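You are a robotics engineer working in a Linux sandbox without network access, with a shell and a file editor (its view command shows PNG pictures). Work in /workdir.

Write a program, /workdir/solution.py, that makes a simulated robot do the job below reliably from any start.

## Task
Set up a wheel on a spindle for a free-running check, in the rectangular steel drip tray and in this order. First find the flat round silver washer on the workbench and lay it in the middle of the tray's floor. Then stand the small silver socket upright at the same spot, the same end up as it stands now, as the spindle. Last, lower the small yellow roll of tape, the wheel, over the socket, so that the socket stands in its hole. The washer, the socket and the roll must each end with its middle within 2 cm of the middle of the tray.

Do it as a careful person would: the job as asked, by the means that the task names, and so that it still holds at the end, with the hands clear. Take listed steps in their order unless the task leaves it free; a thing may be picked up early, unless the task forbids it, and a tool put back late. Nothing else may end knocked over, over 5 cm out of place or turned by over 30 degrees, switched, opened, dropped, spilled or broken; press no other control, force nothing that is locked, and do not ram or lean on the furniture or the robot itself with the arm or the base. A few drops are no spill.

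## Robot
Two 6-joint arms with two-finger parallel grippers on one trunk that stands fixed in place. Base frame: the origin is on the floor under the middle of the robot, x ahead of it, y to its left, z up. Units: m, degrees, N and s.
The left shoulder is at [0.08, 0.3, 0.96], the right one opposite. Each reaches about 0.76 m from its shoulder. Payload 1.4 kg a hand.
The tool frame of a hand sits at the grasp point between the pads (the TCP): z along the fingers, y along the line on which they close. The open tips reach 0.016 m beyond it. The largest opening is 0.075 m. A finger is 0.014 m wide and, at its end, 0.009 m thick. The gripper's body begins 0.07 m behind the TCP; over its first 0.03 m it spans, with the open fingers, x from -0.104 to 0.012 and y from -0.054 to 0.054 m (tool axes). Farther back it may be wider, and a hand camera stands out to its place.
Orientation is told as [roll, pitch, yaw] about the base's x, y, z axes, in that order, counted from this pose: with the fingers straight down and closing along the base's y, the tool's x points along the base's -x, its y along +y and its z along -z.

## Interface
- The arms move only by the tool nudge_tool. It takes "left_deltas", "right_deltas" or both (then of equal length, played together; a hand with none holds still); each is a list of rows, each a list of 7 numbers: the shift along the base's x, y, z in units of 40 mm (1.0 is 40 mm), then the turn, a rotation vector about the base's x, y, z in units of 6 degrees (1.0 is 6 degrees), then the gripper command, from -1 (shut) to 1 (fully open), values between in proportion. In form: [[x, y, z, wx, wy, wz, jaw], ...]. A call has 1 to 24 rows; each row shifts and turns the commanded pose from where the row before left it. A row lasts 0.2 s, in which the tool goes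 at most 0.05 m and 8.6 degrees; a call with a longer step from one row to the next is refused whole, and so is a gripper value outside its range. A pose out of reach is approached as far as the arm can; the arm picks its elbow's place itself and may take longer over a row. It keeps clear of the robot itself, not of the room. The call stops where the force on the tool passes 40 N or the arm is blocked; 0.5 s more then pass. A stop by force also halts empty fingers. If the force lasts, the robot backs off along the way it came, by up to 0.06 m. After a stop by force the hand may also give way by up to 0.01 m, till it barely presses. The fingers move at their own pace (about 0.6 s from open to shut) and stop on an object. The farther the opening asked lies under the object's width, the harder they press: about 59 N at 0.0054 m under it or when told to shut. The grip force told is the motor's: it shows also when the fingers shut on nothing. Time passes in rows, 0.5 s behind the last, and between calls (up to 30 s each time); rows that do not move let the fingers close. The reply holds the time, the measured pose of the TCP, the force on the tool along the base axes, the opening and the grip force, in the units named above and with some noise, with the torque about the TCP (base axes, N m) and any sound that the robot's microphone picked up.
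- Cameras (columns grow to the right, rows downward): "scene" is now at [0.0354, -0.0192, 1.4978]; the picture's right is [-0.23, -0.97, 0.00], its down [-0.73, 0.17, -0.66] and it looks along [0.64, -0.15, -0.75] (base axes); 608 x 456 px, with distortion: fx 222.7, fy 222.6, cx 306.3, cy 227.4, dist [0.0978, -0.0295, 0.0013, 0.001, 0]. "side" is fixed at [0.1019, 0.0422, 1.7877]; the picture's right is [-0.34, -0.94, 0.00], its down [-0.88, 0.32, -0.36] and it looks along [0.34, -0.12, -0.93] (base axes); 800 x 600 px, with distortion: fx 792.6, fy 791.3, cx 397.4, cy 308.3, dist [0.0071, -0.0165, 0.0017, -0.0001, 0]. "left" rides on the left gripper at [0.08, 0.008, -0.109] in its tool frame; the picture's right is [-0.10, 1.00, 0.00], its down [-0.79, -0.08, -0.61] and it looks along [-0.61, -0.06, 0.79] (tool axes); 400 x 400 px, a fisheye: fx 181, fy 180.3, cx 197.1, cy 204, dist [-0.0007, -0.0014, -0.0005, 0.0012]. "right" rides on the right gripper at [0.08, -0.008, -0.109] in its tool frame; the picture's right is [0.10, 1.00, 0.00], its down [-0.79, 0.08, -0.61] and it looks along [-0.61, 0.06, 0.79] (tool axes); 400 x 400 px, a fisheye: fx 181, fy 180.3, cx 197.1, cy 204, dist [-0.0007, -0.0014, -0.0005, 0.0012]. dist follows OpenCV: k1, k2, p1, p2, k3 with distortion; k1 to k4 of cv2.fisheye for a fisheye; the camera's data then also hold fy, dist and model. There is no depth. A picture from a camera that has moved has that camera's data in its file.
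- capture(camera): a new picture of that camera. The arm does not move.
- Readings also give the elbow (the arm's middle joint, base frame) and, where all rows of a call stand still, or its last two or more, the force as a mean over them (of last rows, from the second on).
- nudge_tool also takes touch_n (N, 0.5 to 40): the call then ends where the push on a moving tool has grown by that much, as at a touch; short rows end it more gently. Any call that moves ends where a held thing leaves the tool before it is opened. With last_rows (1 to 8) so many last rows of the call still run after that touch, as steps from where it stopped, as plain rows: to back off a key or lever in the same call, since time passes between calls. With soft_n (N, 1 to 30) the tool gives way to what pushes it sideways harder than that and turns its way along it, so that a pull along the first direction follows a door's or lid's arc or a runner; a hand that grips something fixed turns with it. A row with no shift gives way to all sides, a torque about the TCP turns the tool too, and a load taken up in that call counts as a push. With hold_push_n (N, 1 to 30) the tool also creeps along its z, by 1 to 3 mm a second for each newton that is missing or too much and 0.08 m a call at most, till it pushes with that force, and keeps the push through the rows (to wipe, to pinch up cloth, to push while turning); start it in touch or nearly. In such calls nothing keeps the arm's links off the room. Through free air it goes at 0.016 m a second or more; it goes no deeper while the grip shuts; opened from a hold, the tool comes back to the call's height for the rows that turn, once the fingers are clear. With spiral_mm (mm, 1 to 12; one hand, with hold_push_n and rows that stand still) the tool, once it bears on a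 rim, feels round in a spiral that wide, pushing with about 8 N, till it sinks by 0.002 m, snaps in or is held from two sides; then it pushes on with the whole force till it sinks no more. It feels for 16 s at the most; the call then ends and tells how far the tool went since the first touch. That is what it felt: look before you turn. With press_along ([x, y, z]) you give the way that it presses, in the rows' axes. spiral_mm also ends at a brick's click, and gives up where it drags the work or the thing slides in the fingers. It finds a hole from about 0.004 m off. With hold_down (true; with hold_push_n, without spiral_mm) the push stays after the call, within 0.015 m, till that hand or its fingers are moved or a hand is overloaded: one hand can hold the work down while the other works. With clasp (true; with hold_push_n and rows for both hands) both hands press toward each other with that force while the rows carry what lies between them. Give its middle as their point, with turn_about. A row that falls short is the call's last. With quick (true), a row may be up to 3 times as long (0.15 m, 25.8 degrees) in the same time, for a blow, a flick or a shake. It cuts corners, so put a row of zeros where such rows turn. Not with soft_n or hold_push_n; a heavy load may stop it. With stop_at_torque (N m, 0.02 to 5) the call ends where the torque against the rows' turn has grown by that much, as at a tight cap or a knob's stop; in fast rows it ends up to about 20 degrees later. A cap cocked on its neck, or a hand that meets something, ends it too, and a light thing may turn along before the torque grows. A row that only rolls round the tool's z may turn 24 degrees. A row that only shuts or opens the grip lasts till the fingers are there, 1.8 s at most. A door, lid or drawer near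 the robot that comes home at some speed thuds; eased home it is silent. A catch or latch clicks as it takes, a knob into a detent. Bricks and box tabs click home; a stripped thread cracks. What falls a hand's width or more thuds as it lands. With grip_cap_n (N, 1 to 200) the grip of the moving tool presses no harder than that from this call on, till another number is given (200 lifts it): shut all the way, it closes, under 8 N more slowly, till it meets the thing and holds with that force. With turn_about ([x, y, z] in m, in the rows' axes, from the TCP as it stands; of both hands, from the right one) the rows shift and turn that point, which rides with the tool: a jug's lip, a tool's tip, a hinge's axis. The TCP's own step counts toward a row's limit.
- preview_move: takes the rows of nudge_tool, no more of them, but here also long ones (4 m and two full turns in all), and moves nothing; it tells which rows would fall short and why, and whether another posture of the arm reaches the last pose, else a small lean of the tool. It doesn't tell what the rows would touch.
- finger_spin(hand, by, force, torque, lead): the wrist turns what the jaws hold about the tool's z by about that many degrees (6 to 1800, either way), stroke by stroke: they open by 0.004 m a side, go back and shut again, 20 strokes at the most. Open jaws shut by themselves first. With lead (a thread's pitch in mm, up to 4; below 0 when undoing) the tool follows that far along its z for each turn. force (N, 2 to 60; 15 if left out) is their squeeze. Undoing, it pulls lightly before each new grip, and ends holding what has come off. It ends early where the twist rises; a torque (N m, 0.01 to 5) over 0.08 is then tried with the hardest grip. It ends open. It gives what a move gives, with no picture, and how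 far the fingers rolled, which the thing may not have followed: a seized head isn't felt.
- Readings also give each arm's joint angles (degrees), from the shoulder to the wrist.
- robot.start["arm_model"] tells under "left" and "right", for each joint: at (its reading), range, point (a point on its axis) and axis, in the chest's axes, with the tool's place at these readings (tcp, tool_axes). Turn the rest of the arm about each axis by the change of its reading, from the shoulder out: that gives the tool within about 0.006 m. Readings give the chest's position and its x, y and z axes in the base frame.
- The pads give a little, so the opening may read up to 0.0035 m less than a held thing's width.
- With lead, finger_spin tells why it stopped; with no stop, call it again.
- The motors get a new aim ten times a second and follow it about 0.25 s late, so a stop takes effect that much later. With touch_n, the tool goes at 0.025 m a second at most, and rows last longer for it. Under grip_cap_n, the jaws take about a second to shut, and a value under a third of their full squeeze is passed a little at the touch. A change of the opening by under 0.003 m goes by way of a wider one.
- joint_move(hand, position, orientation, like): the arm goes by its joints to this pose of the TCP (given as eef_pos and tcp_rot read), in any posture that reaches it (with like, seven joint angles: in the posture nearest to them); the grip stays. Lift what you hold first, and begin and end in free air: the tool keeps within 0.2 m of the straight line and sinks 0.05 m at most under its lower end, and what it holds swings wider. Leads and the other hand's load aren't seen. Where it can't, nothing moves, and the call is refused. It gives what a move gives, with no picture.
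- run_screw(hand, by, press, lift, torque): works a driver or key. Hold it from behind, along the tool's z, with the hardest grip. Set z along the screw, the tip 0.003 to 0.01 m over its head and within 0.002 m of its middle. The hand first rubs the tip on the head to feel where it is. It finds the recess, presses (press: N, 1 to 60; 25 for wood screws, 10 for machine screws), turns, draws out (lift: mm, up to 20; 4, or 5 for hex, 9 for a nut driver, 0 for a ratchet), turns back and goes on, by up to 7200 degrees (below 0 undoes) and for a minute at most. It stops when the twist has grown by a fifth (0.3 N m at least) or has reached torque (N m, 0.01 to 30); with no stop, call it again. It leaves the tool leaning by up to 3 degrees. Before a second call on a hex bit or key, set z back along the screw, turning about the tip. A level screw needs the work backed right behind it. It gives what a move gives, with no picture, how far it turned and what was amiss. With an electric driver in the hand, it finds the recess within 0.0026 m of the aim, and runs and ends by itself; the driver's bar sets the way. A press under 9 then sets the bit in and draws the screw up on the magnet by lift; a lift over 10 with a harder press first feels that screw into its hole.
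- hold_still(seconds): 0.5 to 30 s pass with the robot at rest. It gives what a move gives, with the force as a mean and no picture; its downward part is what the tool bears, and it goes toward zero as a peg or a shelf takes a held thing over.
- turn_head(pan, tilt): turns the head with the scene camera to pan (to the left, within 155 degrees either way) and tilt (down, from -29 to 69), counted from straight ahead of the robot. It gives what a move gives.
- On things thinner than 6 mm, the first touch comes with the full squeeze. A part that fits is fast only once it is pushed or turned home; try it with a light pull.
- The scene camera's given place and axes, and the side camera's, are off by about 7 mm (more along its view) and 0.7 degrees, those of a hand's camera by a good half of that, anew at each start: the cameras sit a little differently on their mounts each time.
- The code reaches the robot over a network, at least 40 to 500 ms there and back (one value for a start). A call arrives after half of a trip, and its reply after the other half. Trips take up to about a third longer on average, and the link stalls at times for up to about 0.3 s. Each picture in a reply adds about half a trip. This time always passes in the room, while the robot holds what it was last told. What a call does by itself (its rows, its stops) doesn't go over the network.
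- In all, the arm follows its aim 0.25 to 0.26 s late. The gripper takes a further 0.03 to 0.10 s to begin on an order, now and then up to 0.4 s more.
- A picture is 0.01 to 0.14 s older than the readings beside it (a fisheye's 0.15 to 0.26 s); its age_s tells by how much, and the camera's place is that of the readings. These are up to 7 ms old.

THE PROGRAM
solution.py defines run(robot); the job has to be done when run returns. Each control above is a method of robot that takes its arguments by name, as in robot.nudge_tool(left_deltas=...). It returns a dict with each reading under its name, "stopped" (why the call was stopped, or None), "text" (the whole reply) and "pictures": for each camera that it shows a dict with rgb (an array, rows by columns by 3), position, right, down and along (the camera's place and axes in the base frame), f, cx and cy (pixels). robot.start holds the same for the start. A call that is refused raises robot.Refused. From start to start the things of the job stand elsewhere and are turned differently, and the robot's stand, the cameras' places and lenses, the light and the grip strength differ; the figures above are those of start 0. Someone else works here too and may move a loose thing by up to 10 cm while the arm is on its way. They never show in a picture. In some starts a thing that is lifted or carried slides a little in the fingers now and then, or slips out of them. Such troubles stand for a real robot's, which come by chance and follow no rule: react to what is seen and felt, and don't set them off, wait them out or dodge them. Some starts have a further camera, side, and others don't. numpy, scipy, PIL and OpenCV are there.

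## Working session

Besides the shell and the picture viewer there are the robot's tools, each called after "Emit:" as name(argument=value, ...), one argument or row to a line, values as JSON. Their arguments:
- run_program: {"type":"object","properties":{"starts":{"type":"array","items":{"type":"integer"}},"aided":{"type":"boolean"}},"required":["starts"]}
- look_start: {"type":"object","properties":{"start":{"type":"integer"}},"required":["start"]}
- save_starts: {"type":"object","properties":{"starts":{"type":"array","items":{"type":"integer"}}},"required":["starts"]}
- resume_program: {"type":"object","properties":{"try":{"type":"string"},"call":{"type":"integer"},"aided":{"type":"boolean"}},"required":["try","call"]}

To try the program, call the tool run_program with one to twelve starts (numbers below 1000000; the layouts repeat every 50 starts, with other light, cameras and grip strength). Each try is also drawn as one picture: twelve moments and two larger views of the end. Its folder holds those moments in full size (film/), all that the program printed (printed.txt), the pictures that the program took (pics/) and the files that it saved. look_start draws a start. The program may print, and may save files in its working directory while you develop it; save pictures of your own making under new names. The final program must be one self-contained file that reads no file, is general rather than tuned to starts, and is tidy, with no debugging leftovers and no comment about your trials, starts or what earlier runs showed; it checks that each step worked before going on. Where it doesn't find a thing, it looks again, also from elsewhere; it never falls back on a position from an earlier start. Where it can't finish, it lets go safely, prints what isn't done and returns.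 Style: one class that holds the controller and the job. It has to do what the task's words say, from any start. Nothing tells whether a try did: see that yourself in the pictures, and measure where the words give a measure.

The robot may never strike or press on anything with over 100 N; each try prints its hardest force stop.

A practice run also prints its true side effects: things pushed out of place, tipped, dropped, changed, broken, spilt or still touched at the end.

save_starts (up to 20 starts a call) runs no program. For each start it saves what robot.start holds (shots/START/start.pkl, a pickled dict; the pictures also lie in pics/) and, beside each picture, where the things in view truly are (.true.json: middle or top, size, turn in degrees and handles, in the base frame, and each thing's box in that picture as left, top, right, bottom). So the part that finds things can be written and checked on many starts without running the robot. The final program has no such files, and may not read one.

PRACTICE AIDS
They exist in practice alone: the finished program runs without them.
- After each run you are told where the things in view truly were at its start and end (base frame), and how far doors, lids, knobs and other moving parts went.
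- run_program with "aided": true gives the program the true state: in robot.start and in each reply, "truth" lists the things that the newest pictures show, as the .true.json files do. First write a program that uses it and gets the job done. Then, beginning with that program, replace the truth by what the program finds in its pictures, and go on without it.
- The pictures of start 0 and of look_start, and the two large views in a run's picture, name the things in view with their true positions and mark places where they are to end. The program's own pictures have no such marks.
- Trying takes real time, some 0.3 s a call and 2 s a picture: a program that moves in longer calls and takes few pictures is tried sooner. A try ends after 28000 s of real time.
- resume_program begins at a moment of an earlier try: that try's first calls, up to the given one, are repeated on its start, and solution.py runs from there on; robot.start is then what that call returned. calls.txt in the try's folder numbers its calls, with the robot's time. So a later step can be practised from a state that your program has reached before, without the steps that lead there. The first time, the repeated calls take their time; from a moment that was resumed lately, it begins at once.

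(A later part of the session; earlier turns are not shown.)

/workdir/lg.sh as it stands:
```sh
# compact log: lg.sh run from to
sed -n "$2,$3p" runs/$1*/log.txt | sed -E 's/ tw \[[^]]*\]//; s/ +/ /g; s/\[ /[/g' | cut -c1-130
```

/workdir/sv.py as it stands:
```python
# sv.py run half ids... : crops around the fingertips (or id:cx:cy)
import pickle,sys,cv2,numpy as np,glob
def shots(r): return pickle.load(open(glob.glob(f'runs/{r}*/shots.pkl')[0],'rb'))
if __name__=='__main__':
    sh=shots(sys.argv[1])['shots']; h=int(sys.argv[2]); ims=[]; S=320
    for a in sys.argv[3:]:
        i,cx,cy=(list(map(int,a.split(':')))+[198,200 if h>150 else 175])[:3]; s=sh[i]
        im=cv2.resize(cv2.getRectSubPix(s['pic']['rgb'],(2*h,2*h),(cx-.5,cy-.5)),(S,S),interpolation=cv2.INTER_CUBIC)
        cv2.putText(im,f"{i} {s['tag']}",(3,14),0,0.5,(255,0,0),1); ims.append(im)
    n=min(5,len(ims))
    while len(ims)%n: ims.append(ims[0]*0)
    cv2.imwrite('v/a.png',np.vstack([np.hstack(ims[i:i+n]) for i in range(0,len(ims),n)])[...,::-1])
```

Emit:
run_program(
  starts=[8,30,10,12,14,15,16,17,18,19,20,22],
  aided=true,
)

```text
start 8: the program ran to its end; ended at 190 s after 129 calls; force stops 0; side effects: none; picture: runs/017_start8/film.png
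truly, at the start (base frame, m): washer middle [0.565, -0.204, 0.851], turned -72.0 degrees; drip tray top [0.594, 0.043, 0.854], turned -97.0 degrees; socket middle [0.748, 0.291, 0.864], turned -19.0 degrees; insulating tape middle [0.554, 0.27, 0.859], turned -22.0 degrees; drip tray middle [0.594, 0.043, 0.875], turned -97.0 degrees
truly, at the end (base frame, m): washer middle [0.595, 0.042, 0.855], turned -70.0 degrees; drip tray top [0.594, 0.043, 0.854], turned -97.0 degrees; socket middle [0.601, 0.043, 0.871], turned 1.0 degrees; insulating tape middle [0.6, 0.043, 0.863], turned -26.0 degrees
Setback: the washer is no longer where it was.
The wheel is on its spindle.

start 30: the program ran to its end; ended at 225 s after 142 calls; force stops 0; side effects: none; picture: runs/017_start30/film.png
truly, at the start (base frame, m): washer middle [0.661, -0.37, 0.851], turned 154.0 degrees; drip tray top [0.54, -0.1, 0.854], turned -90.0 degrees; socket middle [0.645, 0.068, 0.864], turned -84.0 degrees; insulating tape middle [0.585, 0.244, 0.859], turned 165.0 degrees; filter bowl middle [0.74, 0.275, 0.91], turned -90.0 degrees; sponge middle [0.74, 0.42, 0.866]; drip tray middle [0.54, -0.1, 0.875], turned -90.0 degrees
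truly, at the end (base frame, m): washer middle [0.543, -0.101, 0.855], turned 148.0 degrees; drip tray top [0.54, -0.1, 0.854], turned -90.0 degrees; socket middle [0.544, -0.104, 0.871], turned -42.0 degrees; insulating tape middle [0.542, -0.102, 0.863], turned 149.0 degrees
truly, parts that move: sander trigger turns from 0 (shut) to 6 (open) degrees: -0 at the start, -0 to -0 on the way, -0 at the end; tare key slides from 0 (shut) to 2 (open) mm: -0 at the start, -0 to -0 on the way, -0 at the end
Setback: the right arm stopped in row 1 (right hand): the held thing left the tool; the commanded pose is now the measured one.
The wheel is on its spindle.

start 10: the program ran to its end; ended at 169 s after 108 calls; force stops 0; side effects: none; picture: runs/017_start10/film.png
truly, at the start (base frame, m): washer middle [0.533, -0.33, 0.851], turned -69.0 degrees; drip tray top [0.473, -0.013, 0.854], turned -68.0 degrees; socket middle [0.449, 0.269, 0.864], turned 103.0 degrees; insulating tape middle [0.527, 0.246, 0.859], turned 119.0 degrees; filter bowl middle [0.69, 0.325, 0.91], turned -90.0 degrees; drip tray middle [0.473, -0.013, 0.875], turned -68.0 degrees; sponge middle [0.69, 0.47, 0.866]; dust cap middle [0.72, -0.58, 0.858], turned -90.0 degrees; filter bowl middle [0.8, 0.34, 0.91], turned -90.0 degrees; filter housing middle [0.755, 0.115, 0.995], turned -86.0 degrees; scouring pad middle [0.695, -0.305, 0.855]; nut middle [0.742, 0.59, 0.868], turned -50.0 degrees
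truly, at the end (base frame, m): washer middle [0.474, -0.015, 0.855], turned -41.0 degrees; drip tray top [0.473, -0.013, 0.854], turned -68.0 degrees; socket middle [0.472, -0.014, 0.871], turned 84.0 degrees; insulating tape middle [0.472, -0.018, 0.863], turned 89.0 degrees
truly, parts that move: sander trigger turns from 0 (shut) to 6 (open) degrees: -0 at the start, -0 to -0 on the way, -0 at the end
Setback: the washer is no longer where it was.
The wheel is on its spindle.

start 12: the program ran to its end; ended at 261 s after 166 calls; force stops 0; side effects: none; picture: runs/017_start12/film.png
truly, at the start (base frame, m): washer middle [0.504, -0.236, 0.851], turned -111.0 degrees; drip tray top [0.486, -0.06, 0.854], turned 78.0 degrees; socket middle [0.601, 0.212, 0.864], turned 56.0 degrees; insulating tape middle [0.518, 0.187, 0.859], turned -83.0 degrees; drip tray middle [0.486, -0.06, 0.875], turned 78.0 degrees; filter bowl middle [0.69, 0.325, 0.91], turned -90.0 degrees; scouring pad middle [0.695, -0.305, 0.855]; sponge middle [0.69, 0.47, 0.866]; metal sleeve middle [0.69, -0.085, 0.905], turned -78.0 degrees; metal sleeve middle [0.75, -0.175, 0.905], turned -88.0 degrees; filter housing middle [0.755, 0.115, 0.995], turned -86.0 degrees; filter bowl middle [0.8, 0.34, 0.91], turned -90.0 degrees; dust cap middle [0.72, -0.58, 0.858], turned -90.0 degrees
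truly, at the end (base frame, m): washer middle [0.489, -0.062, 0.855], turned 175.0 degrees; drip tray top [0.486, -0.06, 0.854], turned 78.0 degrees; socket middle [0.487, -0.061, 0.871], turned 30.0 degrees; insulating tape middle [0.49, -0.062, 0.863], turned -99.0 degrees
truly, parts that move: sander trigger turns from 0 (shut) to 6 (open) degrees: -0 at the start, -0 to -0 on the way, -0 at the end
Setback: the washer has left its place.
Setback: the washer is not where it was expected.
Setback: the washer is not where it was expected.
The wheel is on its spindle.

start 14: the program ran to its end; ended at 190 s after 129 calls; force stops 0; side effects: none; picture: runs/017_start14/film.png
truly, at the start (base frame, m): washer middle [0.496, -0.346, 0.851], turned 112.0 degrees; drip tray top [0.424, -0.105, 0.854], turned 92.0 degrees; socket middle [0.546, 0.228, 0.864], turned 106.0 degrees; insulating tape middle [0.466, 0.191, 0.859], turned 124.0 degrees; filter bowl middle [0.64, 0.325, 0.91], turned -90.0 degrees; sponge middle [0.64, 0.47, 0.866]; dust cap middle [0.67, -0.58, 0.858], turned -90.0 degrees; filter bowl middle [0.75, 0.34, 0.91], turned -90.0 degrees; filter housing middle [0.705, 0.115, 0.995], turned -86.0 degrees; scouring pad middle [0.645, -0.305, 0.855]; drip tray middle [0.424, -0.105, 0.875], turned 92.0 degrees; nut middle [0.692, 0.59, 0.868], turned -50.0 degrees; steel parts dish middle [0.7, 0.61, 0.871], turned -90.0 degrees; nut middle [0.692, 0.628, 0.868], turned -90.0 degrees; nut middle [0.712, 0.609, 0.868], turned -70.0 degrees
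truly, at the end (base frame, m): washer middle [0.427, -0.105, 0.855], turned 133.0 degrees; drip tray top [0.424, -0.105, 0.854], turned 91.0 degrees; socket middle [0.43, -0.108, 0.871], turned 103.0 degrees; insulating tape middle [0.429, -0.107, 0.863], turned 129.0 degrees; sponge middle [0.64, 0.47, 0.866]; dust cap middle [0.67, -0.58, 0.858], turned -90.0 degrees
truly, parts that move: sander trigger turns from 0 (shut) to 6 (open) degrees: -0 at the start, -0 to -0 on the way, -0 at the end
The wheel is on its spindle.

start 15: the program ran to its end; ended at 180 s after 111 calls; force stops 0; side effects: none; picture: runs/017_start15/film.png
truly, at the start (base frame, m): washer middle [0.444, -0.385, 0.851], turned 148.0 degrees; drip tray top [0.425, -0.095, 0.854], turned 178.0 degrees; socket middle [0.494, 0.28, 0.864], turned -59.0 degrees; insulating tape middle [0.501, 0.122, 0.859], turned -141.0 degrees; filter bowl middle [0.64, 0.325, 0.91], turned -90.0 degrees; sponge middle [0.64, 0.47, 0.866]; dust cap middle [0.67, -0.58, 0.858], turned -90.0 degrees; filter bowl middle [0.75, 0.34, 0.91], turned -90.0 degrees; filter housing middle [0.705, 0.115, 0.995], turned -86.0 degrees; scouring pad middle [0.645, -0.305, 0.855]; drip tray middle [0.425, -0.095, 0.875], turned 178.0 degrees; steel parts dish middle [0.7, 0.61, 0.871], turned -90.0 degrees; tare key middle [0.83, 0.395, 0.872], slid to -0.0 (shut 0.0, open 0.002)
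truly, at the end (base frame, m): washer middle [0.418, -0.091, 0.855], turned -168.0 degrees; drip tray top [0.425, -0.095, 0.854], turned 178.0 degrees; socket middle [0.422, -0.098, 0.871], turned -126.0 degrees; insulating tape middle [0.42, -0.092, 0.863], turned -167.0 degrees; sponge middle [0.64, 0.47, 0.866]; dust cap middle [0.67, -0.58, 0.858], turned -90.0 degrees
truly, parts that move: tare key slides from 0 (shut) to 2 (open) mm: -0 at the start, -0 to -0 on the way, -0 at the end; sander trigger turns from 0 (shut) to 6 (open) degrees: -0 at the start, -0 to -0 on the way, -0 at the end
The wheel is on its spindle.

start 16: the program ran to its end; ended at 213 s after 108 calls; force stops 0; side effects: none; picture: runs/017_start16/film.png
truly, at the start (base frame, m): washer middle [0.464, -0.249, 0.851], turned -107.0 degrees; drip tray top [0.481, -0.019, 0.854], turned 78.0 degrees; socket middle [0.532, 0.318, 0.864], turned 14.0 degrees; insulating tape middle [0.443, 0.231, 0.859], turned -31.0 degrees; drip tray middle [0.481, -0.019, 0.875], turned 78.0 degrees; filter bowl middle [0.69, 0.375, 0.91], turned -90.0 degrees; scouring pad middle [0.695, -0.255, 0.855]; sponge middle [0.69, 0.52, 0.866]; filter housing middle [0.755, 0.165, 0.995], turned -86.0 degrees; dust cap middle [0.72, -0.53, 0.858], turned -90.0 degrees; metal sleeve middle [0.75, -0.125, 0.905], turned -88.0 degrees; metal sleeve middle [0.69, -0.035, 0.905], turned -78.0 degrees; filter bowl middle [0.8, 0.39, 0.91], turned -90.0 degrees
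truly, at the end (base frame, m): washer middle [0.479, -0.017, 0.855], turned -58.0 degrees; drip tray top [0.481, -0.019, 0.854], turned 78.0 degrees; socket middle [0.482, -0.021, 0.871], turned -27.0 degrees; insulating tape middle [0.482, -0.021, 0.863], turned -48.0 degrees
truly, parts that move: sander trigger turns from 0 (shut) to 6 (open) degrees: -0 at the start, -0 to -0 on the way, -0 at the end
Setback: the washer is no longer where it was.
The wheel is on its spindle.

start 17: the program ran to its end; ended at 370 s after 197 calls; force stops 0; side effects: none; picture: runs/017_start17/film.png
truly, at the start (base frame, m): washer middle [0.435, -0.325, 0.851], turned 129.0 degrees; drip tray top [0.521, -0.048, 0.854], turned -101.0 degrees; socket middle [0.638, 0.332, 0.864], turned 176.0 degrees; insulating tape middle [0.574, 0.335, 0.859], turned 154.0 degrees; drip tray middle [0.521, -0.048, 0.875], turned -101.0 degrees; scouring pad middle [0.745, -0.255, 0.855]; filter bowl middle [0.74, 0.375, 0.91], turned -90.0 degrees; sponge middle [0.74, 0.52, 0.866]; metal sleeve middle [0.74, -0.035, 0.905], turned -78.0 degrees; filter housing middle [0.805, 0.165, 0.995], turned -86.0 degrees; dust cap middle [0.77, -0.53, 0.858], turned -90.0 degrees; metal sleeve middle [0.8, -0.125, 0.905], turned -88.0 degrees
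truly, at the end (base frame, m): washer middle [0.518, -0.049, 0.855], turned 144.0 degrees; drip tray top [0.521, -0.048, 0.854], turned -101.0 degrees; socket middle [0.522, -0.05, 0.871], turned 138.0 degrees; insulating tape middle [0.523, -0.051, 0.863], turned 132.0 degrees
truly, parts that move: tare key slides from 0 (shut) to 2 (open) mm: -0 at the start, -0 to -0 on the way, -0 at the end
Setback: the fingers did not come down around the socket.
Setback: the fingers did not come down around the socket.
Setback: there is no way to move the socket from where it seems to be.
The wheel is on its spindle.

start 18: the program ran to its end; ended at 175 s after 110 calls; force stops 0; side effects: none; picture: runs/017_start18/film.png
truly, at the start (base frame, m): washer middle [0.538, -0.339, 0.851], turned -159.0 degrees; drip tray top [0.549, 0.02, 0.854], turned -91.0 degrees; socket middle [0.635, 0.341, 0.864], turned 16.0 degrees; insulating tape middle [0.515, 0.253, 0.859], turned -95.0 degrees; drip tray middle [0.549, 0.02, 0.875], turned -91.0 degrees; filter bowl middle [0.74, 0.375, 0.91], turned -90.0 degrees; sponge middle [0.74, 0.52, 0.866]; dust cap middle [0.77, -0.53, 0.858], turned -90.0 degrees; filter housing middle [0.805, 0.165, 0.995], turned -86.0 degrees
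truly, at the end (base frame, m): washer middle [0.545, 0.02, 0.855], turned -143.0 degrees; drip tray top [0.549, 0.02, 0.854], turned -91.0 degrees; socket middle [0.547, 0.02, 0.871], turned -11.0 degrees; insulating tape middle [0.55, 0.02, 0.863], turned -123.0 degrees
truly, parts that move: sander trigger turns from 0 (shut) to 6 (open) degrees: -0 at the start, -0 to -0 on the way, -0 at the end
Setback: the tape is no longer where it was.
The wheel is on its spindle.

start 19: the program ran to its end; ended at 177 s after 117 calls; force stops 0; side effects: none; picture: runs/017_start19/film.png
truly, at the start (base frame, m): washer middle [0.454, -0.307, 0.851], turned -64.0 degrees; drip tray top [0.436, -0.038, 0.854], turned -97.0 degrees; socket middle [0.525, 0.231, 0.864], turned 67.0 degrees; insulating tape middle [0.363, 0.233, 0.859], turned -174.0 degrees; filter bowl middle [0.64, 0.325, 0.91], turned -90.0 degrees; scouring pad middle [0.645, -0.305, 0.855]; drip tray middle [0.436, -0.038, 0.875], turned -97.0 degrees; sponge middle [0.64, 0.47, 0.866]; metal sleeve middle [0.64, -0.085, 0.905], turned -78.0 degrees; metal sleeve middle [0.7, -0.175, 0.905], turned -88.0 degrees; filter bowl middle [0.75, 0.34, 0.91], turned -90.0 degrees; filter housing middle [0.705, 0.115, 0.995], turned -86.0 degrees; dust cap middle [0.67, -0.58, 0.858], turned -90.0 degrees; metal sleeve middle [0.755, -0.09, 0.905], turned -98.0 degrees; steel parts dish middle [0.7, 0.61, 0.871], turned -90.0 degrees; belt sander middle [0.769, -0.382, 0.868], turned -90.0 degrees
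truly, at the end (base frame, m): washer middle [0.432, -0.043, 0.855], turned -13.0 degrees; drip tray top [0.436, -0.038, 0.854], turned -97.0 degrees; socket middle [0.431, -0.041, 0.871], turned 16.0 degrees; insulating tape middle [0.434, -0.042, 0.863], turned 154.0 degrees; sponge middle [0.64, 0.47, 0.866]; dust cap middle [0.67, -0.58, 0.858], turned -90.0 degrees
truly, parts that move: sander trigger turns from 0 (shut) to 6 (open) degrees: -0 at the start, -0 to -0 on the way, -0 at the end
Setback: the washer is no longer where it was.
The wheel is on its spindle.

start 20: the program ran to its end; ended at 286 s after 166 calls; force stops 0; side effects: none; picture: runs/017_start20/film.png
truly, at the start (base frame, m): washer middle [0.418, -0.4, 0.851], turned 40.0 degrees; drip tray top [0.49, -0.129, 0.854], turned -83.0 degrees; socket middle [0.503, 0.18, 0.864], turned -132.0 degrees; insulating tape middle [0.431, 0.252, 0.859], turned 88.0 degrees; filter bowl middle [0.69, 0.275, 0.91], turned -90.0 degrees; sponge middle [0.69, 0.42, 0.866]; dust cap middle [0.72, -0.63, 0.858], turned -90.0 degrees; scouring pad middle [0.695, -0.355, 0.855]; drip tray middle [0.49, -0.129, 0.875], turned -83.0 degrees
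truly, at the end (base frame, m): washer middle [0.485, -0.13, 0.855], turned 80.0 degrees; drip tray top [0.49, -0.129, 0.854], turned -83.0 degrees; socket middle [0.488, -0.13, 0.871], turned -178.0 degrees; insulating tape middle [0.488, -0.131, 0.863], turned 55.0 degrees
truly, parts that move: tare key slides from 0 (shut) to 2 (open) mm: -0 at the start, -0 to -0 on the way, -0 at the end
The wheel is on its spindle.

start 22: the program ran to its end; ended at 572 s after 201 calls; force stops 0; side effects: socket tipped; socket was dropped, not set down; picture: runs/017_start22/film.png
truly, at the start (base frame, m): washer middle [0.478, -0.243, 0.851], turned -176.0 degrees; drip tray top [0.464, -0.049, 0.854], turned -95.0 degrees; socket middle [0.508, 0.155, 0.864], turned -37.0 degrees; insulating tape middle [0.576, 0.153, 0.859], turned -101.0 degrees; drip tray middle [0.464, -0.049, 0.875], turned -95.0 degrees; filter bowl middle [0.69, 0.325, 0.91], turned -90.0 degrees; scouring pad middle [0.695, -0.305, 0.855]; sponge middle [0.69, 0.47, 0.866]; metal sleeve middle [0.69, -0.085, 0.905], turned -78.0 degrees; metal sleeve middle [0.75, -0.175, 0.905], turned -88.0 degrees; filter bowl middle [0.8, 0.34, 0.91], turned -90.0 degrees; filter housing middle [0.755, 0.115, 0.995], turned -86.0 degrees; dust cap middle [0.72, -0.58, 0.858], turned -90.0 degrees
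truly, at the end (base frame, m): washer middle [0.461, -0.05, 0.855], turned -172.0 degrees; drip tray top [0.464, -0.049, 0.854], turned -95.0 degrees; socket middle [0.507, 0.109, 0.859], turned 59.0 degrees; insulating tape middle [0.576, 0.153, 0.859], turned -101.0 degrees
truly, parts that move: sander trigger turns from 0 (shut) to 6 (open) degrees: -0 at the start, -0 to -0 on the way, -0 at the end
Setback: the right arm stopped in row 5 (right hand): the held thing left the tool; the commanded pose is now the measured one.
Setback: the left arm stopped in row 5 (left hand): the held thing left the tool; the commanded pose is now the measured one.
Setback: the left hand did not get where it was sent.
Setback: there is no way to move the socket from where it seems to be.
Setback: the socket is no longer where it was.
Setback: the left arm stopped in row 5 (left hand): the held thing left the tool; the commanded pose is now the measured one.
Setback: there is no way to move the socket from where it seems to be.
Setback: the socket is not where it was expected.
Setback: the socket is not where it was expected.
Not done. Not in place: socket, tape.
```

```bash
cd /workdir && sh lg.sh 017_start22 22 130
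```

```text
[31] #7 r [466.7 -57.5 955.1] b [1.7 -18.4 -12.6] w 37.9 tray 0.87 0.79 
[31] washer r0.015 q 0.64 [469.7 -59.9 855.2] err [0.1 -0.0 0.2] tilt 0
[31] route washer right cost 0.0 head/lean 30/20 31/20 tray
[34] #8 r [468.5 -58.1 958.3] b [0.1 -17.7 -10.3] w 37.9 tray 0.87 0.77 
[34] washer r0.04 q 0.56 [470.9 -59.3 855.2] err [1.3 0.6 0.2] tilt 0
[37] #9 r [471.1 -59.7 886.6] b [1.2 -17.1 -11.9] w 37.9 tray 0.78 0.59 
[37] washer follow q 0.68 [470.7 -59.0 855.2] err [1.1 0.9 0.2] tilt 0
[44] sink True at [-1.0 0.1 -0.5] short [1.3 -1.9 1.8 2.1 3.2]
[45] #10 r [470.1 -62.0 871.4] b [2.8 -19.5 -11.2] w 37.9 tray 0.78 0.52 TOUCH 0.2
[45] washer follow q 0.65 [470.6 -59.1 855.2] err [1.0 0.8 0.2] tilt 0
[46] shut: w 22.6 F 12.4
[48] #11 r [472.3 -58.5 949.0] b [1.8 -19.3 -11.4] w 22.7 tray 0.88 0.75 
[48] held q off [3.8 16.0] err [2.4 1.5 0.7] tilt 1
[48] route washer right cost 0.0 head/lean - 31/20 tray
[50] #12 r [460.7 -55.0 951.8] b [2.0 -19.1 -11.7] w 22.7 tray 0.88 0.77 
[50] held q off [3.8 16.0] err [2.6 1.9 1.5] tilt 1
[53] #13 r [461.7 -53.9 885.1] b [2.7 -18.9 -11.0] w 22.7 tray 0.84 0.58 
[53] held q off [3.8 16.0] err [3.7 1.9 0.8] tilt 1
[56] sink False at [0.2 0.0 -0.7] short [-0.5 -1.4 0.0]
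[59] #14 r [464.1 -54.2 951.2] b [2.1 -19.1 -11.6] w 37.7 tray 0.87 0.76 
[59] washer r0.015 q 0.59 [459.6 -54.9 855.2] err [-0.0 0.0 0.2] tilt 0
[59] route socket left cost 0.6 head/lean -18/32 -32/32 tray
[62] #15 l [421.6 -8.6 968.3] b [0.1 6.8 -3.2] w 74.8 tray 0.94 0.88 
[62] route socket left cost 0.6 head/lean -18/28 -42/28 tray
[65] #16 l [503.0 153.4 956.3] b [-1.1 3.6 -2.7] w 38.2 tray 0.89 0.67 
[65] socket r0.04 q 0.60 [509.0 152.1 864.0] err [1.7 2.2 0.0] tilt 0
[67] #17 l [507.5 152.8 910.1] b [-1.0 3.5 -2.9] w 38.2 tray 0.86 0.56 
[67] socket follow q 0.71 [509.2 152.4 864.0] err [1.9 2.5 0.0] tilt 0
[72] sink False at [1.0 0.3 0.6] short [-0.5 -3.7 -1.7 0.6]
[73] #18 l [506.8 154.2 874.0] b [-1.1 3.9 -4.0] w 38.2 tray 0.75 0.47 
[73] socket follow q 0.56 [509.0 152.8 864.0] err [1.7 2.8 0.0] tilt 0
[74] shut: w 18.1 F 26.4
Setback: the left arm stopped in row 5 (left hand): the held thing left the tool; the commanded pose is now the measured one.
[77] #19 l [507.9 152.6 950.7] b [-0.9 2.8 -3.2] w 38.3 tray 0.88 0.65 
[77] socket r0.015 q 0.13 0.14 0.11 0.37 0.32 0.60 [547.4 201.2 859.0] LYING 154 err [1.9 2.4 1.0] tilt 90
[77] route socket left cost 27.2 head/lean -26/56 56/-28 RELAY [420.0 210.0 864.0]
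[80] #20 l [539.0 206.6 954.5] b [-1.8 4.0 -7.4] w 38.3 tray 0.83 0.58 
[80] socket r0.04 q 0.30 0.34 0.51 [546.2 204.2 859.0] LYING 154 err [0.7 5.4 1.0] tilt 90
[82] #21 l [535.3 209.3 907.1] b [-1.8 4.0 -7.5] w 38.3 
[82] socket follow q 0.65 [542.4 206.2 859.0] err [-3.1 7.4 1.0] tilt 90
[87] sink False at [0.5 -0.8 0.7] short [0.9 -3.2 0.3 1.1]
[88] #22 l [533.7 210.0 878.8] b [-1.8 4.0 -9.2] w 38.3 
[88] socket follow q 0.61 [551.0 200.5 859.0] err [5.5 1.7 1.0] tilt 90
[94] sink False at [0.5 -0.2 -0.9] short [0.0 -1.6 -2.0 -0.5]
[95] #23 l [542.4 204.9 877.3] b [-1.8 4.0 -8.1] w 38.3 
[95] socket follow q 0.59 [552.7 198.6 859.0] err [7.1 -0.2 1.0] tilt 90
[96] shut: w 12.5 F 26.6
[98] #24 l [544.2 204.9 953.1] b [-1.4 4.2 -8.0] w 12.5 tray 0.83 0.58 
[98] held q off [8.5 20.1] err [7.4 -0.3 -0.1] tilt 87
[98] route socket left cost 19.1 head/lean - 56/-28 RELAY [420.0 210.0 864.0]
Setback: the left hand did not get where it was sent.
[105] #25 l [442.9 214.8 949.9] b [-0.8 -1.8 -5.4] w 38.0 tray 0.77 0.51 
[105] socket r0.015 q 0.09 0.13 0.15 0.38 0.43 0.48 [345.5 118.7 859.0] LYING 139 err [-146.9 -64.3 -0.0] tilt 90
[105] route socket left cost 26.9 head/lean -41/56 56/-28 RELAY [420.0 210.0 864.0]
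[109] #26 l [338.7 125.1 957.5] b [1.7 -1.4 -10.3] w 38.0 tray 0.85 1.00 
[109] socket r0.04 q 0.21 0.27 0.32 0.30 0.47 0.47 [424.2 40.6 868.0] err [-68.2 -142.4 10.0] tilt 90
[109] route socket right cost 1.4 head/lean 33/24 31/24 tray
[114] #27 r [426.4 34.7 957.5] b [7.3 -22.9 -12.2] w 37.7 tray 0.91 0.63 
[114] socket r0.04 q 0.36 0.43 0.45 [388.9 55.7 868.0] err [-103.5 -127.3 10.0] tilt 90
[114] route socket right cost 13.3 head/lean -3/16 31/16 tray
[117] #28 r [384.6 54.0 960.3] b [5.6 -25.5 -8.8] w 37.7 tray 0.91 0.86 
[117] socket r0.04 q 0.31 0.30 0.45 [386.6 80.3 863.0] LYING -68 err [-105.9 -102.7 5.0] tilt 90
Setback: there is no way to move the socket from where it seems to be.
[120] survey tray [463.2 -50.1 850.0] 84.6
[120] tape [577.0 151.0 859.5] err [0.6 -0.2 0.5] tilt 0
[120] socket [478.0 184.0 864.0] err [-15.7 -2.7 6.0] tilt 90
[120] route socket left cost 0.5 head/lean -16/28 -41/28 tray
[124] #30 l [473.3 190.8 959.3] b [-0.8 4.6 -5.8] w 38.0 tray 0.86 0.78 
[124] socket r0.04 q 0.29 0.33 0.49 [486.3 188.9 859.0] LYING -112 err [-7.4 2.2 1.0] tilt 90
[124] route socket right cost 28.2 head/lean 68/56 -83/-28 RELAY [420.0 -450.0 864.0]
[130] #31 r [479.8 178.2 950.7] b [5.6 -25.5 -8.8] w 37.7 tray 0.84 0.17 
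[130] socket r0.04 q 0.32 0.35 0.48 [501.0 191.9 859.0] LYING -70 err [7.4 5.2 1.0] tilt 90
[130] route socket left cost 56.2 head/lean -70/20 56/20 RELAY [420.0 210.0 864.0]
[137] #32 l [502.5 194.1 955.6] b [1.3 5.6 0.4] w 38.0 tray 0.89 0.70 
[137] socket r0.04 q 0.37 0.41 0.52 [496.0 188.4 859.0] LYING -68 err [2.4 1.7 1.0] tilt 90
[139] #33 l [494.5 189.4 899.2] b [1.3 5.6 0.4] w 38.0 tray 0.88 0.28 
[139] socket follow q 0.40 0.40 [495.2 194.0 859.0] err [1.5 7.3 1.0] tilt 90
[144] sink False at [0.6 0.0 0.0] short [0.7 1.2 -2.5 0.0]
[145] #34 l [495.3 195.4 869.5] b [1.3 5.6 -6.7] w 38.0 tray 0.92 0.14 
[145] socket follow q 0.35 0.35 NONE [495.2 194.0 859.0] err [1.5 7.3 1.0] tilt 90
Setback: the socket is no longer where it was.
[145] route socket left cost 56.1 head/lean -68/20 65/20 RELAY [420.0 270.0 864.0]
[149] #35 l [495.8 194.0 956.2] b [0.7 5.0 -2.2] w 38.0 tray 0.87 0.71 
[149] socket r0.04 q 0.41 0.46 0.50 [491.3 187.6 859.0] LYING -85 err [-2.3 0.9 1.0] tilt 90
[149] route socket left cost 57.3 head/lean -85/20 65/20 RELAY [420.0 270.0 864.0]
[152] #36 l [491.8 189.4 946.7] b [0.7 5.0 -2.2] w 38.0 tray 0.89 0.22 
[152] socket r0.04 q 0.41 0.42 0.51 [493.1 189.4 859.0] LYING -81 err [-0.5 2.7 1.0] tilt 90
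[154] #37 l [494.8 188.7 900.7] b [0.7 5.0 -2.5] w 38.0 tray 0.84 0.11 
[154] socket follow q 0.45 0.45 [493.7 189.2 859.0] err [0.0 2.5 1.0] tilt 90
[157] sink False at [-0.7 0.8 0.5] short [-0.8 -7.1]
[158] #38 l [492.9 191.4 869.9] b [0.7 5.0 0.1] w 38.0 tray 0.00 0.00 
[158] socket follow q 0.43 0.43 [493.5 194.3 859.0] err [-0.2 7.6 1.0] tilt 90
[159] shut: w 18.7 F 26.8
Setback: the left arm stopped in row 5 (left hand): the held thing left the tool; the commanded pose is now the measured one.
[162] #39 l [494.7 190.6 949.2] b [0.7 5.0 -3.0] w 38.1 tray 0.92 0.23 
[162] socket r0.015 q 0.06 0.07 0.08 0.34 0.37 0.51 [505.4 104.5 863.0] LYING -35 err [-1.7 -3.1 4.0] tilt 90
Setback: there is no way to move the socket from where it seems to be.
[165] survey tray [462.8 -54.8 850.0] 84.8
[165] tape [577.0 151.0 859.5] err [1.6 4.2 0.5] tilt 0
[165] socket [517.0 -389.0 864.0] err [10.7 -492.0 5.0] tilt 90
[165] route socket right cost 0.0 head/lean -11/20 31/20 tray
[169] #41 r [508.9 -357.4 962.2] b [-0.8 4.3 -15.6] w 37.7 tray 0.89 0.36 
[169] socket r0.04 q 0.12 0.14 0.21 0.23 0.28 0.37 NONE [517.0 -389.0 864.0] err [10.7 -492.0 5.0] tilt 90
Setback: the socket is not where it was expected.
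[172] survey tray [462.9 -52.7 850.0] 84.7
[172] tape [577.0 151.0 859.5] err [1.1 2.3 0.5] tilt 0
[172] socket [541.0 -467.0 864.0] err [34.3 -572.1 5.0] tilt 90
[172] route socket right cost 0.0 head/lean -19/24 32/24 tray
[175] #43 r [538.9 -469.9 954.8] b [-0.8 4.3 -15.6] w 37.7 tray 0.00 0.00 
```

```bash
cd /workdir && sh lg.sh 017_start17 22 75; echo; sh lg.sh 017_start12 17 50
```

```text
[32] held q off [4.8 15.7] err [1.4 1.2 0.2] tilt 3
[36] sink False at [-0.9 -0.3 -0.7] short [-1.4 1.9 -2.4]
[39] #8 r [529.1 -36.0 961.7] b [11.5 4.9 -6.9] w 37.8 tray 0.89 0.79 
[39] washer r0.015 q 0.70 [530.1 -37.5 855.2] err [1.2 -0.2 0.2] tilt 0
[39] route socket left cost 3.3 head/lean -5/40 -26/40 tray
[43] #9 l [454.6 29.0 978.6] b [3.6 9.1 7.4] w 74.9 tray 0.89 0.87 
[43] route socket left cost 4.1 head/lean -5/44 -26/44 tray
[46] #10 l [651.3 346.8 953.4] b [3.6 9.1 7.4] w 38.1 tray 0.85 0.09 
[46] socket r0.04 q 0.52 0.49 0.44 [645.6 339.3 864.0] err [-4.8 -3.9 0.0] tilt 0
[49] #11 l [639.2 339.3 908.4] b [3.6 9.1 7.9] w 38.1 tray 0.76 0.15 
[49] socket follow q 0.51 0.51 [655.4 337.8 864.0] err [5.1 -5.5 0.0] tilt 0
[55] sink False at [-0.7 -0.5 -2.1] short [1.2 0.1 -2.2 -0.7 -2.3]
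[56] #12 l [647.2 338.0 870.5] b [3.6 9.1 12.4] w 38.1 
[56] socket follow q 0.48 0.58 [643.5 338.4 864.0] err [-6.8 -4.8 0.0] tilt 0
[64] sink False at [-1.5 0.5 -0.7] short [-0.2 0.6 -0.5 -4.0]
[65] #13 l [634.5 339.6 871.9] b [3.6 9.1 -1.1] w 38.1 
[65] socket follow q 0.30 0.61 [653.0 340.0 864.0] err [2.7 -3.2 0.0] tilt 0
[73] sink False at [0.3 0.2 -0.1] short [1.5 -0.8 -1.5 -0.8 -0.1]
[74] #14 l [645.7 340.9 872.4] b [3.6 9.1 11.2] w 38.1 
[74] socket follow q 0.51 0.58 [639.6 341.7 864.0] err [-10.7 -1.6 0.0] tilt 0
[81] sink False at [-0.5 -1.0 0.2] short [2.8 -6.9 1.1 -1.8]
[82] #15 l [631.6 341.4 872.8] b [3.6 9.1 -3.1] w 38.1 
[82] socket follow q 0.35 0.60 [650.3 338.2 864.0] err [-0.0 -5.1 0.0] tilt 0
Setback: the fingers did not come down around the socket.
[83] route socket left cost 7.1 head/lean -16/44 -26/44 tray
[87] #16 l [646.2 341.8 958.8] b [5.4 9.8 10.2] w 38.1 tray 0.78 0.36 
[87] socket r0.04 q 0.49 0.53 0.37 [648.8 340.8 864.0] err [-1.5 -2.5 0.0] tilt 0
[90] #17 l [642.0 343.2 912.6] b [5.4 9.8 10.1] w 38.1 tray 0.56 0.39 
[90] socket follow q 0.47 0.47 [655.3 338.4 864.0] err [5.0 -4.8 0.0] tilt 0
[97] sink False at [-1.9 0.2 -0.7] short [0.7 -3.3 -5.4]
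[98] #18 l [646.2 340.7 871.9] b [5.4 9.8 11.9] w 38.1 
[98] socket follow q 0.47 0.55 [639.4 350.0 864.0] err [-10.9 6.7 0.0] tilt 0
[106] sink False at [-0.7 -0.1 -3.2] short [4.2 -3.0 -1.2 0.1 -3.2]
[107] #19 l [631.4 352.0 869.4] b [5.4 9.8 -4.5] w 38.1 
[107] socket follow q 0.39 0.50 [639.0 358.8 864.0] err [-11.3 15.6 0.0] tilt 0
[114] sink False at [0.9 -0.1 -3.9] short [7.4 -3.1 3.6 -4.2 -3.6]
[115] #20 l [632.7 360.8 868.6] b [5.4 9.8 -14.8] w 38.1 
[115] socket follow q 0.46 0.48 [620.7 369.4 864.0] err [-29.6 26.2 0.0] tilt 0
[123] sink False at [-1.2 -0.0 -1.3] short [0.2 -2.9 -2.0 -2.6]
[124] #21 l [612.3 371.5 871.3] b [5.4 9.8 -22.7] w 38.1 
[124] socket follow q 0.45 0.48 [615.6 360.3 864.0] err [-34.7 17.0 0.0] tilt 0
Setback: the fingers did not come down around the socket.
[125] route socket left cost 21.8 head/lean 16/60 -16/52 tray
[129] #22 l [605.4 358.7 969.6] b [5.4 9.8 -31.9] w 38.1 tray 0.00 0.00 
[129] socket r0.04 q 0.34 0.38 0.49 [613.5 340.8 859.0] LYING -174 err [-36.8 -2.4 -5.0] tilt 0
Setback: there is no way to move the socket from where it seems to be.
[132] survey tray [533.1 -40.9 850.0] 79.1
[132] tape [589.0 352.0 859.5] err [3.4 9.9 0.5] tilt 0
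[132] socket [655.0 343.0 864.0] err [5.4 3.8 0.0] tilt 0
[132] route socket left cost 8.1 head/lean 4/44 -26/44 tray
[135] #24 l [649.2 345.4 959.8] b [5.4 9.8 -18.2] w 38.1 tray 0.00 0.00 
[135] socket r0.04 q 0.52 0.49 0.46 [636.5 342.5 864.0] err [-13.1 3.3 0.0] tilt 0
[135] route socket left cost 14.9 head/lean 14/40 -26/40 tray
[138] #25 l [631.3 341.3 951.2] b [5.4 9.8 -3.3] w 38.1 tray 0.00 0.00 

[30] held q off [5.5 15.6] err [-3.9 -6.1 2.6] tilt 2
[30] route washer right cost 1.2 head/lean - 9/28 tray
[32] #6 r [494.4 -62.4 961.7] b [12.4 -3.9 -0.9] w 22.5 tray 0.86 0.81 
[32] held q off [5.5 15.6] err [-2.6 0.5 2.3] tilt 13
[36] #7 r [494.2 -58.9 887.5] b [11.2 -2.7 -4.2] w 22.5 tray 0.76 0.66 
[36] held q off [5.5 15.6] err [-2.1 -0.6 0.2] tilt 11
[40] sink False at [-0.6 -0.8 0.1] short [1.9 -4.2]
[43] #8 r [495.7 -61.8 954.1] b [11.5 -2.5 -2.2] w 38.2 tray 0.85 0.78 
[43] washer r0.015 q 0.74 [500.0 -62.5 855.2] err [1.3 -0.6 0.2] tilt 0
[43] route socket left cost 1.8 head/lean -9/36 -30/36 tray
[46] #9 l [437.1 -8.5 973.8] b [5.6 -4.4 2.0] w 75.0 tray 0.92 0.90 
[46] route socket left cost 2.0 head/lean -9/36 -30/36 tray
[49] #10 l [608.4 211.1 958.6] b [7.1 -5.0 4.1] w 38.1 tray 0.89 0.32 
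[49] socket r0.04 q 0.70 [611.7 209.5 864.0] err [3.7 -3.0 0.0] tilt 0
[54] #11 l [605.7 210.4 905.3] b [7.1 -5.0 4.1] w 38.1 tray 0.90 0.27 
[54] socket follow q 0.64 [611.0 208.5 864.0] err [3.0 -4.0 0.0] tilt 0
[59] sink False at [-0.7 0.2 -2.1] short [1.5 4.9 -4.8 1.2 -2.8]
[60] #12 l [604.8 209.6 871.3] b [7.1 -5.0 3.1] w 38.1 
[60] socket follow q 0.55 0.55 [611.8 207.3 864.0] err [3.8 -5.2 0.0] tilt 0
[61] shut: w 16.5 F 31.1
[63] #13 l [606.7 210.3 943.3] b [7.7 -4.0 3.9] w 16.5 tray 0.86 0.31 
[63] held q off [-0.6 11.7] err [4.8 -3.4 0.1] tilt 2
[63] route socket left cost 1.4 head/lean - -30/36 tray
[65] #14 l [489.9 -58.5 962.5] b [4.4 -3.8 2.4] w 16.5 tray 0.87 0.80 
[65] held q off [-0.6 11.7] err [-0.5 0.7 0.4] tilt 1
[65] washer r0.015 q 0.32 0.45 [543.2 -184.3 855.2] err [44.5 -122.3 0.2] tilt 0
Setback: the washer has left its place.
[65] route socket left cost 9.2 head/lean - -23/36 RELAY [420.0 150.0 864.0]
[67] #15 l [416.6 149.4 963.1] b [5.3 -4.5 5.0] w 16.5 tray 0.91 0.85 
[67] held q off [-0.6 11.7] err [2.7 0.6 -0.8] tilt 1
[69] #16 l [413.5 152.7 900.4] b [5.4 -4.3 5.2] w 16.5 tray 0.84 0.76 
[69] held q off [-0.6 11.7] err [1.5 -0.1 -0.7] tilt 0
[77] sink True at [1.3 -1.1 -0.7] short [-0.1 -0.6 -0.2 -0.7 2.0 2.8 2.9]
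[80] #17 l [411.2 153.6 955.7] b [5.7 -4.0 4.3] w 38.2 tray 0.90 0.92 
```

```bash
cd /workdir && grep -h -A1 "shut: w 1" runs/01[3-7]*/log.txt | grep -v '^--' | sed -E 's/ tw \[[^]]*\]//; s/ +/ /g' | paste - - | awk '{print $3,$4,$5,$6,$7,"|",$0}' | sed -E 's/.*shut: (w [0-9.]+ F [0-9.]+).*( w [0-9.]+|left the tool).*/\1 ->\2/' | tr '\n' ';'; python3 ov.py 3:68 017_start17 10 11 12 13 14 15 19 20
```

```text
w 18.5 F 30.1 -> w 18.5;w 18.2 F 29.6 -> w 18.2;w 16.3 F 29.0 -> w 16.3;w 16.1 F 28.0 -> w 16.1;w 16.2 F 27.5 -> w 16.2;w 17.9 F 28.7 -> w 17.9;w 18.8 F 30.5 -> w 18.8;w 18.5 F 28.7 -> w 18.5;w 18.1 F 29.0 -> w 18.1;w 16.1 F 28.6 -> w 16.1;w 17.2 F 28.4 -> w 17.2;w 17.8 F 31.8 -> w 17.8;w 18.5 F 27.7 -> w 18.5;w 18.5 F 26.1 -> w 18.5;w 14.3 F 0.3 -> w 14.3;w 17.3 F 27.7 -> w 17.3;w 16.3 F 31.0 -> w 16.2;w 18.5 F 27.1 -> w 18.5;w 17.9 F 26.2 -> w 17.9;w 13.8 F 0.1 -> w 13.8;w 17.8 F 30.5 -> w 17.8;w 17.8 F 27.9 -> w 16.3;w 16.0 F 30.6 -> w 16.0;w 17.9 F 29.9 -> w 17.9;w 18.3 F 27.7 -> w 18.3;w 14.0 F 0.0 Setback: | [395] shut: w 14.0 F 0.0	Setback: the fingers missed the washer.;w 18.4 F 30.1 -> w 18.4;w 17.8 F 29.9 -> w 17.8;w 18.3 F 30.6 -> w 18.3;w 16.1 F 26.5 -> w 16.1;w 16.2 F 27.9 -> w 16.2;w 17.6 F 26.0 -> w 17.6;w 16.1 F 27.9 -> w 16.1;w 16.4 F 26.5 -> w 16.4;w 16.5 F 31.1 -> w 16.5;w 16.2 F 25.7 -> w 16.2;w 16.3 F 28.7 -> w 16.3;w 16.4 F 27.3 -> w 16.4;w 17.6 F 29.8 -> w 17.6;w 17.9 F 31.6 -> w 17.9;w 17.4 F 26.0 -> w 17.4;w 17.5 F 29.2 -> w 17.5;w 17.4 F 27.3 -> w 17.4;w 18.1 F 26.4 ->left the tool;w 12.5 F 26.6 -> w 12.5;w 18.7 F 26.8 ->left the tool;w 18.3 F 26.8 -> w 18.3;w 15.8 F 27.6 -> w 15.8;
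```

View /workdir/v/a.png

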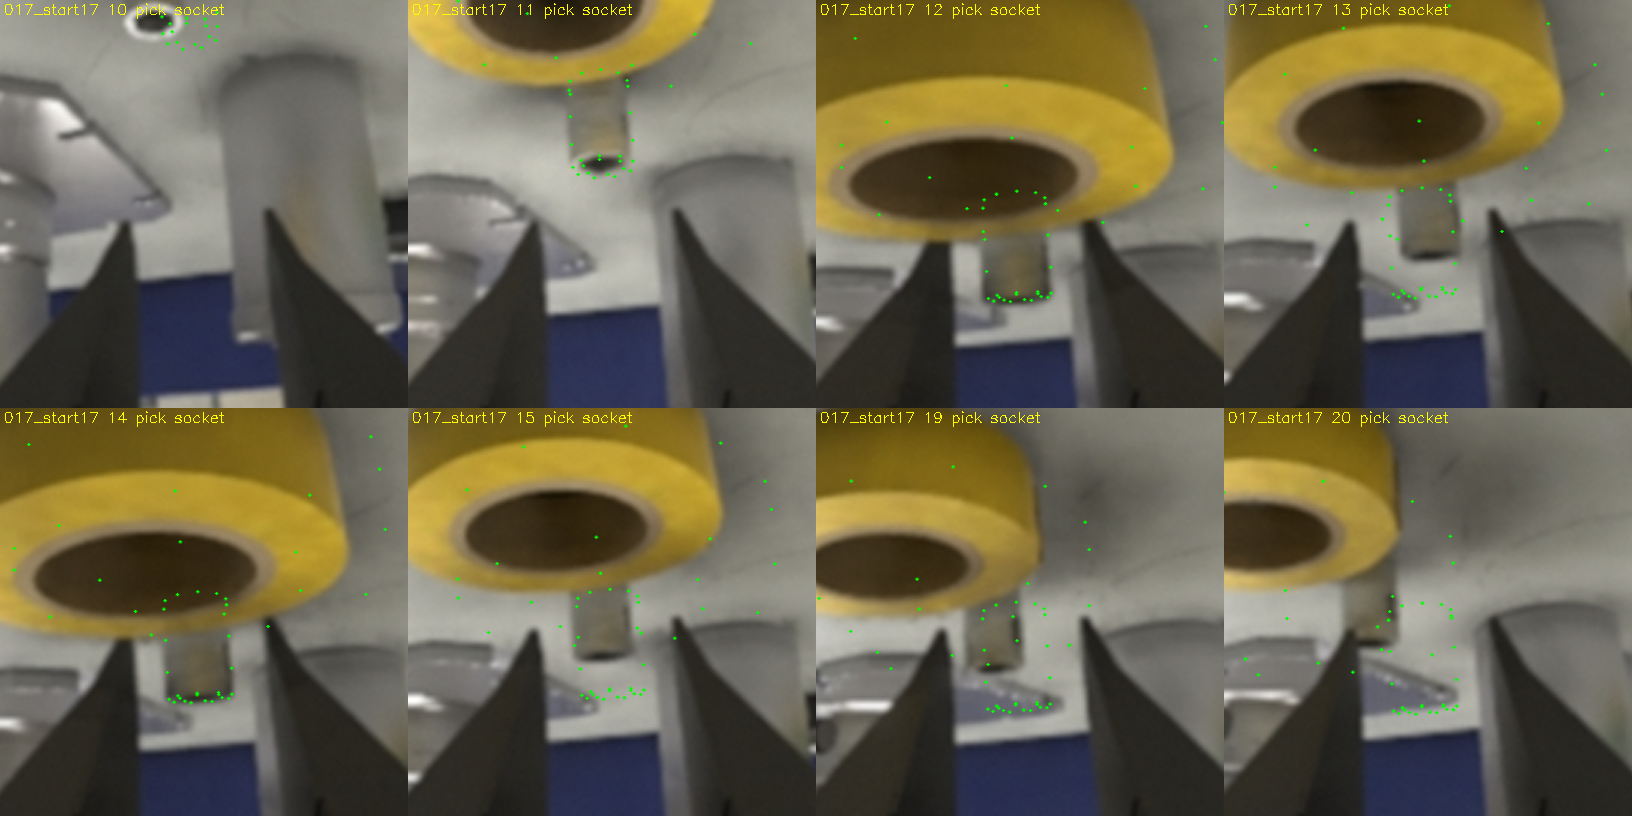

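```bash
cd /workdir && python3 ov.py 1.35 017_start12 14 017_start22 25 26 27 28 39 && cp v/a.png v/b.png && python3 sv.py 017_start22 45 19:215:190 20:198:100 21:198:150 22 23 24 30:205:110 32:198:115 35:198:115 37:198:150
```

```text
(no output)
```

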